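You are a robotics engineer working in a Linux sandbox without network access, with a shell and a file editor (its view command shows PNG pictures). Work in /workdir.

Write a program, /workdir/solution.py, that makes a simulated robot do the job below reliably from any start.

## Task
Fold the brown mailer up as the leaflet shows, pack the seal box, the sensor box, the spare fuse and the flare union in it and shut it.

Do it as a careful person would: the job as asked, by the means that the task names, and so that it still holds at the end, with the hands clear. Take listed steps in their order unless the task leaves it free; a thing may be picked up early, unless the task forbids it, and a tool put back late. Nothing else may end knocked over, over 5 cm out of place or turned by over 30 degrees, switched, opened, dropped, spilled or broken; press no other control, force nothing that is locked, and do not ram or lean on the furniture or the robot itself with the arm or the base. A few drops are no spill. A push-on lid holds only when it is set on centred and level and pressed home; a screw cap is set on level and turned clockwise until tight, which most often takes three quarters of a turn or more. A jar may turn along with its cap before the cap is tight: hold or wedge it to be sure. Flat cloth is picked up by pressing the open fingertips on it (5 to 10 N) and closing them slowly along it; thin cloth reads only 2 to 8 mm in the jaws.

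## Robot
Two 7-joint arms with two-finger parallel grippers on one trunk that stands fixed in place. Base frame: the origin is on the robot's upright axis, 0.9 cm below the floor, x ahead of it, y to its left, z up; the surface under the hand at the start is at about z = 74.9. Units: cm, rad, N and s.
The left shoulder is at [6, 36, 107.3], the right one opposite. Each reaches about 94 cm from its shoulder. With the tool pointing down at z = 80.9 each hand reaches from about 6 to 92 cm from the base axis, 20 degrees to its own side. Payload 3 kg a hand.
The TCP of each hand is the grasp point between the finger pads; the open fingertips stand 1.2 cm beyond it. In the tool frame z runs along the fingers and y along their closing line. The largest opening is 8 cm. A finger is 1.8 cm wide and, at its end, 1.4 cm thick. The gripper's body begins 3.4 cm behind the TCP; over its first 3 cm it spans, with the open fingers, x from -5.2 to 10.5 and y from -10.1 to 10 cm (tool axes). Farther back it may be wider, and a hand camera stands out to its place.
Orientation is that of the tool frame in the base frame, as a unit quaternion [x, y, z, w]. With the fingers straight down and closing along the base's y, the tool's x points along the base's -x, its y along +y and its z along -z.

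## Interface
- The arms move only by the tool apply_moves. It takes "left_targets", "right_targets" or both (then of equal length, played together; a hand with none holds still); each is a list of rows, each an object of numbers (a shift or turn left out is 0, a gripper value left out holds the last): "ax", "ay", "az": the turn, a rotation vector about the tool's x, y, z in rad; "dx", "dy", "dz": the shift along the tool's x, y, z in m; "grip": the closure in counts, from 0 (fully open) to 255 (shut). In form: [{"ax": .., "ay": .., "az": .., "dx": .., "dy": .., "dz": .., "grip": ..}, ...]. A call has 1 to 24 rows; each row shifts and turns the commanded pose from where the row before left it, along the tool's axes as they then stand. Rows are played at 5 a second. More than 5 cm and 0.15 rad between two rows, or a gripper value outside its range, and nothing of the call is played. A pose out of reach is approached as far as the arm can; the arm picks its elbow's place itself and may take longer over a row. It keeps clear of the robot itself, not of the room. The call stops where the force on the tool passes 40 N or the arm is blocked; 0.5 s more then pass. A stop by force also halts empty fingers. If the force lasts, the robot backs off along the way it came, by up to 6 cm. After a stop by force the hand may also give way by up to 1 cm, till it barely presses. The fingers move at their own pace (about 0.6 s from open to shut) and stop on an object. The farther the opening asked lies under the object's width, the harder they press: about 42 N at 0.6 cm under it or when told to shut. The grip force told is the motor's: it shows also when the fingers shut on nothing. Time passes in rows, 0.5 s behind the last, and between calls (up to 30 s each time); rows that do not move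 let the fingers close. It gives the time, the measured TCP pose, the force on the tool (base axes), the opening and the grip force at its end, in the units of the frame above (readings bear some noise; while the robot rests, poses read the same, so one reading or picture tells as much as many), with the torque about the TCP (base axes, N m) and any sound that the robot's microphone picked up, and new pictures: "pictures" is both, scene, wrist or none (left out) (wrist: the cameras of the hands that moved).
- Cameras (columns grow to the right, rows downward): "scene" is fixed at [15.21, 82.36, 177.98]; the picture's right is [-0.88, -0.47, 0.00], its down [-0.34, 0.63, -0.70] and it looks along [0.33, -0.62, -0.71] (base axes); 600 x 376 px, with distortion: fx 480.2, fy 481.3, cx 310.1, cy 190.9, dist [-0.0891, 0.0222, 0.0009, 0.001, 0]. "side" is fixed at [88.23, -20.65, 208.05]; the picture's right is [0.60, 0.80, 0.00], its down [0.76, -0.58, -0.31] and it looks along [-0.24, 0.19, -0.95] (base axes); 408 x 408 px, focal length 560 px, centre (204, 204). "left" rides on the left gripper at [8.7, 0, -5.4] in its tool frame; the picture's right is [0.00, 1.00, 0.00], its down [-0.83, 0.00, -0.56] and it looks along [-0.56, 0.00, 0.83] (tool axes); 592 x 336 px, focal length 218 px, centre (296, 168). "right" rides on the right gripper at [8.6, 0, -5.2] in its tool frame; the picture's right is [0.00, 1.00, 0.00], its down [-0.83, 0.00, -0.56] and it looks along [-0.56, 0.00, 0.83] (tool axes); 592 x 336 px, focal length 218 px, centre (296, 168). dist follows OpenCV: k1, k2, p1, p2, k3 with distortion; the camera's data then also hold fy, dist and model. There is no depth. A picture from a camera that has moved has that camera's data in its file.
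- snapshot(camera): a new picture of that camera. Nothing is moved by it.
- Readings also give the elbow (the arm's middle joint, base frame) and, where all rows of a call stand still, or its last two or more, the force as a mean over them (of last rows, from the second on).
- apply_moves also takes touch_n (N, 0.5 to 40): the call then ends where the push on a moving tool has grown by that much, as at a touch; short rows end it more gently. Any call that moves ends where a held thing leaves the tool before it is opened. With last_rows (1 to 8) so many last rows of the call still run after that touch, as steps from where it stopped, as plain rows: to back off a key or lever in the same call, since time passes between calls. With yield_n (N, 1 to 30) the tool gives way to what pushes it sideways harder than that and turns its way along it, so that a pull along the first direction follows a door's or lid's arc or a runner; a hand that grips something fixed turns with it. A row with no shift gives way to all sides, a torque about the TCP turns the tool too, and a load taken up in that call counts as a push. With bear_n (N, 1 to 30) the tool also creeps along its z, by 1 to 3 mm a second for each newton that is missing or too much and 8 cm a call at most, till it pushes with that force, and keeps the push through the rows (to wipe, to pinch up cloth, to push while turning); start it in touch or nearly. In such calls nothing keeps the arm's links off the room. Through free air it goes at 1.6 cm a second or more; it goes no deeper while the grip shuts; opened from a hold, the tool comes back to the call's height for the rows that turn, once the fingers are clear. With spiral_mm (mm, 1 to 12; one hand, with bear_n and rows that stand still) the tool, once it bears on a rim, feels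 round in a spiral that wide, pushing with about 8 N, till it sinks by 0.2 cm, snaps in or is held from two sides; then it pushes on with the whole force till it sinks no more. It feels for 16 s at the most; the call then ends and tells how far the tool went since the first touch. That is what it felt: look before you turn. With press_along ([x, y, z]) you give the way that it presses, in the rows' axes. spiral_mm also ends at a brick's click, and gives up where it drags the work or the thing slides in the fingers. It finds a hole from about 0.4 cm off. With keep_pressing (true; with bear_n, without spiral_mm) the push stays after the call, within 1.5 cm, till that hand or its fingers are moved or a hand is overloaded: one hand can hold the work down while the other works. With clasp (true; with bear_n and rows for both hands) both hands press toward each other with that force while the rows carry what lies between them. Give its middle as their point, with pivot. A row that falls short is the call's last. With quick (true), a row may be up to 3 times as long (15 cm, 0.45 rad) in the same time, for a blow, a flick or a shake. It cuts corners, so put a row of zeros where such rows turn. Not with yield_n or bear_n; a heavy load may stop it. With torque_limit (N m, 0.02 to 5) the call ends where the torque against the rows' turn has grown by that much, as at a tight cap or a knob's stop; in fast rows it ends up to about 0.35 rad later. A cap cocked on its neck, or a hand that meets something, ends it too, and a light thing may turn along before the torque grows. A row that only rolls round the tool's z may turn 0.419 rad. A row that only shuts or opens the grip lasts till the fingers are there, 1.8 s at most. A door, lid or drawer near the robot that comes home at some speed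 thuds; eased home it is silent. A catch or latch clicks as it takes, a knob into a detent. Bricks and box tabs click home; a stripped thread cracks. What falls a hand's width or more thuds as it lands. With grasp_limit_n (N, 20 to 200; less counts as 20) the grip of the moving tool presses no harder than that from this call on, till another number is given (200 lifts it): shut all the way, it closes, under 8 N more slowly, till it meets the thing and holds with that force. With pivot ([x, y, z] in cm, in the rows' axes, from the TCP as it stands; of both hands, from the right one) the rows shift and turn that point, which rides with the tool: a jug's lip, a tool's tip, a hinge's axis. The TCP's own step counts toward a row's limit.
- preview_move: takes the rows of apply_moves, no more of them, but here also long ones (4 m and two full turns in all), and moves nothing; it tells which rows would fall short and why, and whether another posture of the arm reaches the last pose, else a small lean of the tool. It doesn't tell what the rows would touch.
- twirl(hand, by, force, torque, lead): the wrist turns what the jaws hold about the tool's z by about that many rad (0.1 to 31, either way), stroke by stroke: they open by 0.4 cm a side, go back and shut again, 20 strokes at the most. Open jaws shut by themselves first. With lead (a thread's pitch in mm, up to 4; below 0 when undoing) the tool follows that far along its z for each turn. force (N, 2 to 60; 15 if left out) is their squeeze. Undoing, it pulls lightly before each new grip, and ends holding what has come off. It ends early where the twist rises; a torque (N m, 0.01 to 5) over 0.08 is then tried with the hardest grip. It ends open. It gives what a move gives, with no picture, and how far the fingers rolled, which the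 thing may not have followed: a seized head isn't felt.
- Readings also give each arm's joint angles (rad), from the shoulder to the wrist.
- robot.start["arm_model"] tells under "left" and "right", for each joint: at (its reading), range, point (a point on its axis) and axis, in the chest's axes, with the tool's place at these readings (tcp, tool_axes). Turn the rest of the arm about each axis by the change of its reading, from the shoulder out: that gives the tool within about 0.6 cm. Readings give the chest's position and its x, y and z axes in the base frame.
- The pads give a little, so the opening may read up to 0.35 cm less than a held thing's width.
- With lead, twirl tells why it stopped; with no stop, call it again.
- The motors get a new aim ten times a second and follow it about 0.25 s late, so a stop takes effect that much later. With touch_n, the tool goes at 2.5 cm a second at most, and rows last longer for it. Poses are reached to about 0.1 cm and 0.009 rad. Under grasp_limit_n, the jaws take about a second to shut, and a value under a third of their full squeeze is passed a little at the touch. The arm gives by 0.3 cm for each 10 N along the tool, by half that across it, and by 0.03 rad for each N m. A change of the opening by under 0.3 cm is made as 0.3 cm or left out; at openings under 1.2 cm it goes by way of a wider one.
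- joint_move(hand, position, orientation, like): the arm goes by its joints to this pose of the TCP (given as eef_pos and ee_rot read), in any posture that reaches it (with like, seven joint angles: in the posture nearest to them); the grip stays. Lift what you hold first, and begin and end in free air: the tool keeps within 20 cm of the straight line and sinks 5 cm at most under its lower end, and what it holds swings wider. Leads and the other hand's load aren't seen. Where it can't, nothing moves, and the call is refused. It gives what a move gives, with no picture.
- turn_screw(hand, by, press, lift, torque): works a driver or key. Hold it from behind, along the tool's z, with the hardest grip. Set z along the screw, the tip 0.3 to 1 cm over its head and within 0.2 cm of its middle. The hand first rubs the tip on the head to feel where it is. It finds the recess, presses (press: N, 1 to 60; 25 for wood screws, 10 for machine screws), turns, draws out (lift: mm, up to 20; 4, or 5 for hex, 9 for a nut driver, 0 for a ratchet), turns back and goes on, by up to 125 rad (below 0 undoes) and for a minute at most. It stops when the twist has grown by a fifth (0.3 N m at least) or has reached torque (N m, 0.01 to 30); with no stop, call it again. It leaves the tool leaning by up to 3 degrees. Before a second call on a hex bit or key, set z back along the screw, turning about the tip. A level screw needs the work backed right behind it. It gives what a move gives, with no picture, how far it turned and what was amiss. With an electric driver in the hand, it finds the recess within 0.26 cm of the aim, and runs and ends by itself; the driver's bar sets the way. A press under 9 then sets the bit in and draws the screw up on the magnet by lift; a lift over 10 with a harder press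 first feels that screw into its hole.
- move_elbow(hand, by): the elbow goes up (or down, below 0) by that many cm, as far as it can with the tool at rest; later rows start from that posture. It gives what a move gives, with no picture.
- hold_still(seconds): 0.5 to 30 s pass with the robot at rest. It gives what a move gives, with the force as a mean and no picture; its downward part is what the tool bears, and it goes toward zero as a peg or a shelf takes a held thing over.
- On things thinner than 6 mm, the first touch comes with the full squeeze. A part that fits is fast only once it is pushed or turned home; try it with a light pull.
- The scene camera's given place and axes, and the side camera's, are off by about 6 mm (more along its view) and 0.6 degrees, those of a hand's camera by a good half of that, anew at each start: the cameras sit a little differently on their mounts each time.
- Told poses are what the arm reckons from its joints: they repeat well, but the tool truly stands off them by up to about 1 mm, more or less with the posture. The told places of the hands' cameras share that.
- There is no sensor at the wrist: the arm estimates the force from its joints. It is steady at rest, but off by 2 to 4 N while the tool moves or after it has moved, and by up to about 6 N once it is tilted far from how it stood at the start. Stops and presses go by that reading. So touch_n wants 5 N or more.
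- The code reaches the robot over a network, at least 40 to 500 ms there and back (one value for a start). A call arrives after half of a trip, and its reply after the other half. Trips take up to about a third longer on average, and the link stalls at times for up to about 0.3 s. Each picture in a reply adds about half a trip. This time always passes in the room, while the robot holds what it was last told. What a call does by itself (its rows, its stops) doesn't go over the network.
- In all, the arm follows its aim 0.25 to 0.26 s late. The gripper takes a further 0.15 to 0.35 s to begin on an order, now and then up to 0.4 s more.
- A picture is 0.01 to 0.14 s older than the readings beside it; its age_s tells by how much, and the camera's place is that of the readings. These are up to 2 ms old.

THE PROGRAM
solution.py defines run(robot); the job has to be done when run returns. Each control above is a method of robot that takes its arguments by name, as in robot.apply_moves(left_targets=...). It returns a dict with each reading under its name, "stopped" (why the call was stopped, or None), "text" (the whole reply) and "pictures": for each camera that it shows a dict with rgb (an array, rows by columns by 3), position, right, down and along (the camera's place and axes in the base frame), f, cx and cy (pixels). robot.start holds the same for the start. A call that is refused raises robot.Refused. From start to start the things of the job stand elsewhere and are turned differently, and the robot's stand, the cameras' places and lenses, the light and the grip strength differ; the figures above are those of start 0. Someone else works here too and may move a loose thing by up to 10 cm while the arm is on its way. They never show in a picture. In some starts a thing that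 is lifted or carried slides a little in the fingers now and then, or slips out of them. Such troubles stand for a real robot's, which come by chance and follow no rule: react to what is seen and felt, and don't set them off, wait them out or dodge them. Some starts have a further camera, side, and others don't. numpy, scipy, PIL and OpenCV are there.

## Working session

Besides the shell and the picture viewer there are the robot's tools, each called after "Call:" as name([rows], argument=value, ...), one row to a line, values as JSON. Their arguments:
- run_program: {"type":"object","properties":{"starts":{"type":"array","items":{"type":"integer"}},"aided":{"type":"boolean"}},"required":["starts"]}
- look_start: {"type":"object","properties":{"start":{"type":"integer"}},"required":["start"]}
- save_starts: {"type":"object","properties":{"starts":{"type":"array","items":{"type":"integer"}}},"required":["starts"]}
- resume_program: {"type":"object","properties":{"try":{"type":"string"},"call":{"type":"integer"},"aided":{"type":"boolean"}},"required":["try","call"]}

Start 0 reads:
time: 0.0
left_eef_pos: [51.5, 15.27, 102.96]
left_ee_rot: [0.0, 1.0, 0.0, 0.0]
left_wrist_force: [0.0, 0.0, 0.0]
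left_ft_torque: [0.0, 0.0, 0.0]
left_finger_gap: 8.01
left_grip_force: 0.1
left_joint angles: [0.346, -0.094, 0.08, 2.292, 0.009, 0.942, 0.419]
left_elbow: [10.71, 33.61, 139.48]
right_eef_pos: [55.94, -21.8, 98.41]
right_ee_rot: [0.0, 1.0, 0.0, 0.0]
right_wrist_force: [0.0, 0.0, 0.0]
right_ft_torque: [0.0, 0.0, 0.0]
right_finger_gap: 8.01
right_grip_force: 0.1
right_joint angles: [0.194, 0.026, 0.084, 2.278, -0.003, 0.838, 0.279]
right_elbow: [14.7, -33.6, 138.71]
chest position: [0.01, -0.01, 107.3]
chest axes: [[1.0, -0.0005, 0.0], [0.0005, 1.0, 0.0], [0.0, 0.0, 1.0]]
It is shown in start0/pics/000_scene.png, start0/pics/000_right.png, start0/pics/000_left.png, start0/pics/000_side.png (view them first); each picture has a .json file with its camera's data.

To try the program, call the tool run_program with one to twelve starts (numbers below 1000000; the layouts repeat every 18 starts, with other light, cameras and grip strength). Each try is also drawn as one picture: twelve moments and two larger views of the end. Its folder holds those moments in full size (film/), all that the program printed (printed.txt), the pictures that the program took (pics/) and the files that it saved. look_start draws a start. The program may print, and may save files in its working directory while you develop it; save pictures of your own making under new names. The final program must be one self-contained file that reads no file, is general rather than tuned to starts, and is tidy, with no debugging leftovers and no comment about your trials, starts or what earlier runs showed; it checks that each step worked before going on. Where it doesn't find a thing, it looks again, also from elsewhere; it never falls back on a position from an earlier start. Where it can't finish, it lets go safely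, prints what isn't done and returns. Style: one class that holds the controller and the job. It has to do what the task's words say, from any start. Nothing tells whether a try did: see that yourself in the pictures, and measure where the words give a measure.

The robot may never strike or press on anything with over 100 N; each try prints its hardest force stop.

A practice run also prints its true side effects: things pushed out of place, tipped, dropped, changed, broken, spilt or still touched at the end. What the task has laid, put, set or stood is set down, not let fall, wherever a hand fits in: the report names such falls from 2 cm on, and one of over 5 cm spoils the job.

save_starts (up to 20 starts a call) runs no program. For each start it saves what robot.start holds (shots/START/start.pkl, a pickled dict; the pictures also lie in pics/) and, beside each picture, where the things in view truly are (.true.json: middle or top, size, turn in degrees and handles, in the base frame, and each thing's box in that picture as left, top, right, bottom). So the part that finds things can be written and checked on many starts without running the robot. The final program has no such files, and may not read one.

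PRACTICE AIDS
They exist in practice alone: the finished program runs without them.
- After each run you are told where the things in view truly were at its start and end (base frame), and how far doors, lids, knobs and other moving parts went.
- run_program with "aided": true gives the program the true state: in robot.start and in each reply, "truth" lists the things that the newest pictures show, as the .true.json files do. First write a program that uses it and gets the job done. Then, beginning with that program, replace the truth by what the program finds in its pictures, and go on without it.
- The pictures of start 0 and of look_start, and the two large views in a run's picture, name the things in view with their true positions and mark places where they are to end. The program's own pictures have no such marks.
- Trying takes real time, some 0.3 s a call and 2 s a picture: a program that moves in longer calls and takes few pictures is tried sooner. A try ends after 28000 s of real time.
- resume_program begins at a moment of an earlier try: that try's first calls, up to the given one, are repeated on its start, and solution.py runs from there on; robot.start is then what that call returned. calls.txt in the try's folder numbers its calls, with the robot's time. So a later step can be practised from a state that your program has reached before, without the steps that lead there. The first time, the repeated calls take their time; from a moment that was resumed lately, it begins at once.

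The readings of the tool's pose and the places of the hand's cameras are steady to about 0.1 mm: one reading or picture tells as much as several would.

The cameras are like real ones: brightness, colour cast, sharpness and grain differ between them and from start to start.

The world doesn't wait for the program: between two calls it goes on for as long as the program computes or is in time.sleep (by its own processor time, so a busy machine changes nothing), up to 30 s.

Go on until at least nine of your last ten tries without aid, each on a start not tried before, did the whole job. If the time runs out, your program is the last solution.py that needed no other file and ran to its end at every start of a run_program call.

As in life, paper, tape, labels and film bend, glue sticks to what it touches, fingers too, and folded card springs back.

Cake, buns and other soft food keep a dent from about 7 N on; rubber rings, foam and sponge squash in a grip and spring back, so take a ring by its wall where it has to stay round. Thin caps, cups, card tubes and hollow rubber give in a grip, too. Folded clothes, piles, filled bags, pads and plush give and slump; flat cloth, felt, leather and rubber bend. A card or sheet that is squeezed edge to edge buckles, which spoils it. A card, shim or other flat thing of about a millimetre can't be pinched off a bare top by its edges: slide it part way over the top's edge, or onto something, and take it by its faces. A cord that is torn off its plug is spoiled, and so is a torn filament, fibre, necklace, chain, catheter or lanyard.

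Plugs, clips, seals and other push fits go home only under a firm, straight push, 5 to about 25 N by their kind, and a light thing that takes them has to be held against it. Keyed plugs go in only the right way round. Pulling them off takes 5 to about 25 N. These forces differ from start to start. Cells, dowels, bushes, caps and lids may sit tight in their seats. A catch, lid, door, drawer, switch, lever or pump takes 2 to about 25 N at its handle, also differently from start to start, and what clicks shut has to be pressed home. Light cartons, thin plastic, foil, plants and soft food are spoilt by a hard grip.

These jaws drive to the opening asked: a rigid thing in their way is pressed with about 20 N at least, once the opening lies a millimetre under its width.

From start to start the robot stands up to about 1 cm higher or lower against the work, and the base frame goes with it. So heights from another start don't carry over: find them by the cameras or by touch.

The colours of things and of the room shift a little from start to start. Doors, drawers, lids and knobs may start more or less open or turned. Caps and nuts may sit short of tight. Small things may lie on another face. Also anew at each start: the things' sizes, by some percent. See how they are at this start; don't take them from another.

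```bash
cd /workdir; ls -laR . | head -50; cat start0/pics/*.json; nproc; free -g; python3 -V
```

```text
.:
total 16
drwxr-xr-x  4 agent agent 4096 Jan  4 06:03 .
drwxr-xr-x 22 root  root  4096 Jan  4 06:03 ..
drwxr-xr-x  2 agent agent 4096 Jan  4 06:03 pics
drwxr-xr-x  3 agent agent 4096 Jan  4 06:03 start0

./pics:
total 8
drwxr-xr-x 2 agent agent 4096 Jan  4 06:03 .
drwxr-xr-x 4 agent agent 4096 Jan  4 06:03 ..

./start0:
total 12
drwxr-xr-x 3 agent agent 4096 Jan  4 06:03 .
drwxr-xr-x 4 agent agent 4096 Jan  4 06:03 ..
drwxr-xr-x 2 agent agent 4096 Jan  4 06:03 pics

./start0/pics:
total 1148
drwxr-xr-x 2 agent agent   4096 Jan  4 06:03 .
drwxr-xr-x 3 agent agent   4096 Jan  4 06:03 ..
-rw-r--r-- 1 agent agent    194 Jan  1  1970 000_left.json
-rw-r--r-- 1 agent agent 297049 Jan  1  1970 000_left.png
-rw-r--r-- 1 agent agent    196 Jan  1  1970 000_right.json
-rw-r--r-- 1 agent agent 229046 Jan  1  1970 000_right.png
-rw-r--r-- 1 agent agent    274 Jan  1  1970 000_scene.json
-rw-r--r-- 1 agent agent 338210 Jan  1  1970 000_scene.png
-rw-r--r-- 1 agent agent    195 Jan  1  1970 000_side.json
-rw-r--r-- 1 agent agent 280701 Jan  1  1970 000_side.png
{"position": [42.85, 15.3, 108.29], "right": [0.0009, 1.0, -0.0003], "down": [0.8268, -0.0006, 0.5624], "along": [0.5624, -0.0008, -0.8268], "f": 217.6, "cx": 296.0, "cy": 168.0, "age_s": 0.022}{"position": [47.48, -21.81, 103.52], "right": [0.0006, 1.0, -0.0001], "down": [0.8269, -0.0004, 0.5623], "along": [0.5623, -0.0004, -0.8269], "f": 217.6, "cx": 296.0, "cy": 168.0, "age_s": 0.046}{"position": [15.21, 82.36, 177.98], "right": [-0.8807, -0.4736, 0.0], "down": [-0.3373, 0.6272, -0.7021], "along": [0.3325, -0.6183, -0.7121], "f": 480.2, "cx": 310.1, "cy": 190.9, "fy": 481.3, "dist": [-0.0891, 0.0222, 0.0009, 0.001, 0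], "model": "radial", "age_s": 0.043}{"position": [88.23, -20.65, 208.05], "right": [0.6048, 0.7964, 0.0], "down": [0.758, -0.5756, -0.3068], "along": [-0.2443, 0.1855, -0.9518], "f": 560.5, "cx": 204.0, "cy": 204.0, "age_s": 0.092}2
               total        used        free      shared  buff/cache   available
Mem:               3           0           3           0           0           3
Swap:              0           0           0
Python 3.13.15
```

View /workdir/start0/pics/000_scene.png

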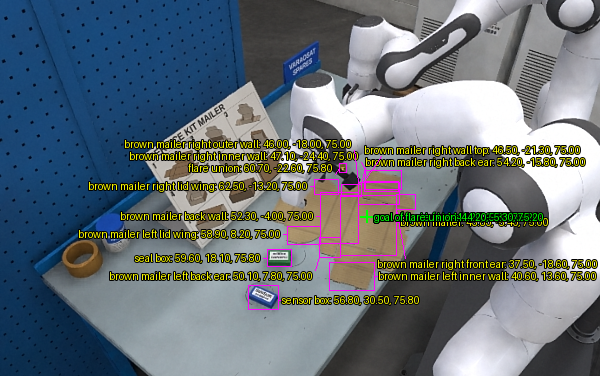

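View /workdir/start0/pics/000_side.png

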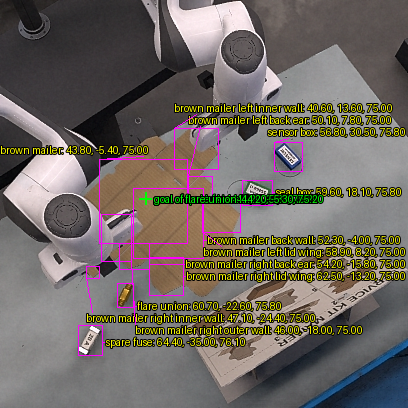

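View /workdir/start0/pics/000_left.png

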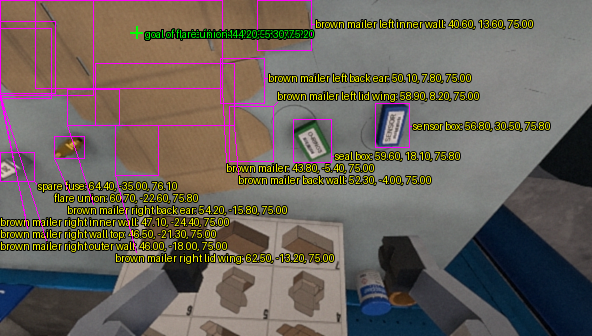

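View /workdir/start0/pics/000_right.png

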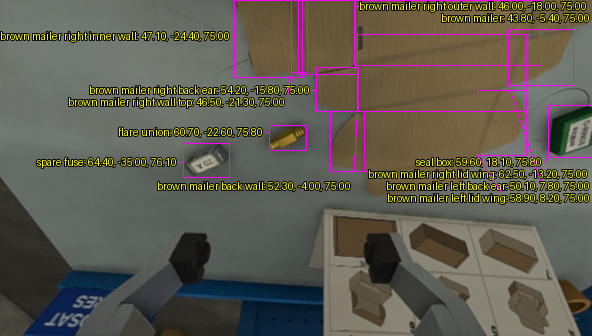

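Call:
save_starts(starts=[0,1,2,3,4,5,6,7,8,9,10,11,12,13,14,15,16,17])

```text
shots/0: start.pkl, pics/000_scene.true.json, pics/000_right.true.json, pics/000_left.true.json, pics/000_side.true.json
shots/1: start.pkl, pics/000_scene.true.json, pics/000_right.true.json, pics/000_left.true.json, pics/000_side.true.json
shots/2: start.pkl, pics/000_scene.true.json, pics/000_right.true.json, pics/000_left.true.json, pics/000_side.true.json
shots/3: start.pkl, pics/000_scene.true.json, pics/000_right.true.json, pics/000_left.true.json, pics/000_side.true.json
shots/4: start.pkl, pics/000_scene.true.json, pics/000_right.true.json, pics/000_left.true.json, pics/000_side.true.json
shots/5: start.pkl, pics/000_scene.true.json, pics/000_right.true.json, pics/000_left.true.json, pics/000_side.true.json
shots/6: start.pkl, pics/000_scene.true.json, pics/000_right.true.json, pics/000_left.true.json, pics/000_side.true.json
shots/7: start.pkl, pics/000_scene.true.json, pics/000_right.true.json, pics/000_left.true.json, pics/000_side.true.json
shots/8: start.pkl, pics/000_scene.true.json, pics/000_right.true.json, pics/000_left.true.json, pics/000_side.true.json
shots/9: start.pkl, pics/000_scene.true.json, pics/000_right.true.json, pics/000_left.true.json, pics/000_side.true.json
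shots/10: start.pkl, pics/000_scene.true.json, pics/000_right.true.json, pics/000_left.true.json, pics/000_side.true.json
shots/11: start.pkl, pics/000_scene.true.json, pics/000_right.true.json, pics/000_left.true.json, pics/000_side.true.json
shots/12: start.pkl, pics/000_scene.true.json, pics/000_right.true.json, pics/000_left.true.json, pics/000_side.true.json
shots/13: start.pkl, pics/000_scene.true.json, pics/000_right.true.json, pics/000_left.true.json, pics/000_side.true.json
shots/14: start.pkl, pics/000_scene.true.json, pics/000_right.true.json, pics/000_left.true.json, pics/000_side.true.json
shots/15: start.pkl, pics/000_scene.true.json, pics/000_right.true.json, pics/000_left.true.json, pics/000_side.true.json
shots/16: start.pkl, pics/000_scene.true.json, pics/000_right.true.json, pics/000_left.true.json, pics/000_side.true.json
shots/17: start.pkl, pics/000_scene.true.json, pics/000_right.true.json, pics/000_left.true.json, pics/000_side.true.json
```

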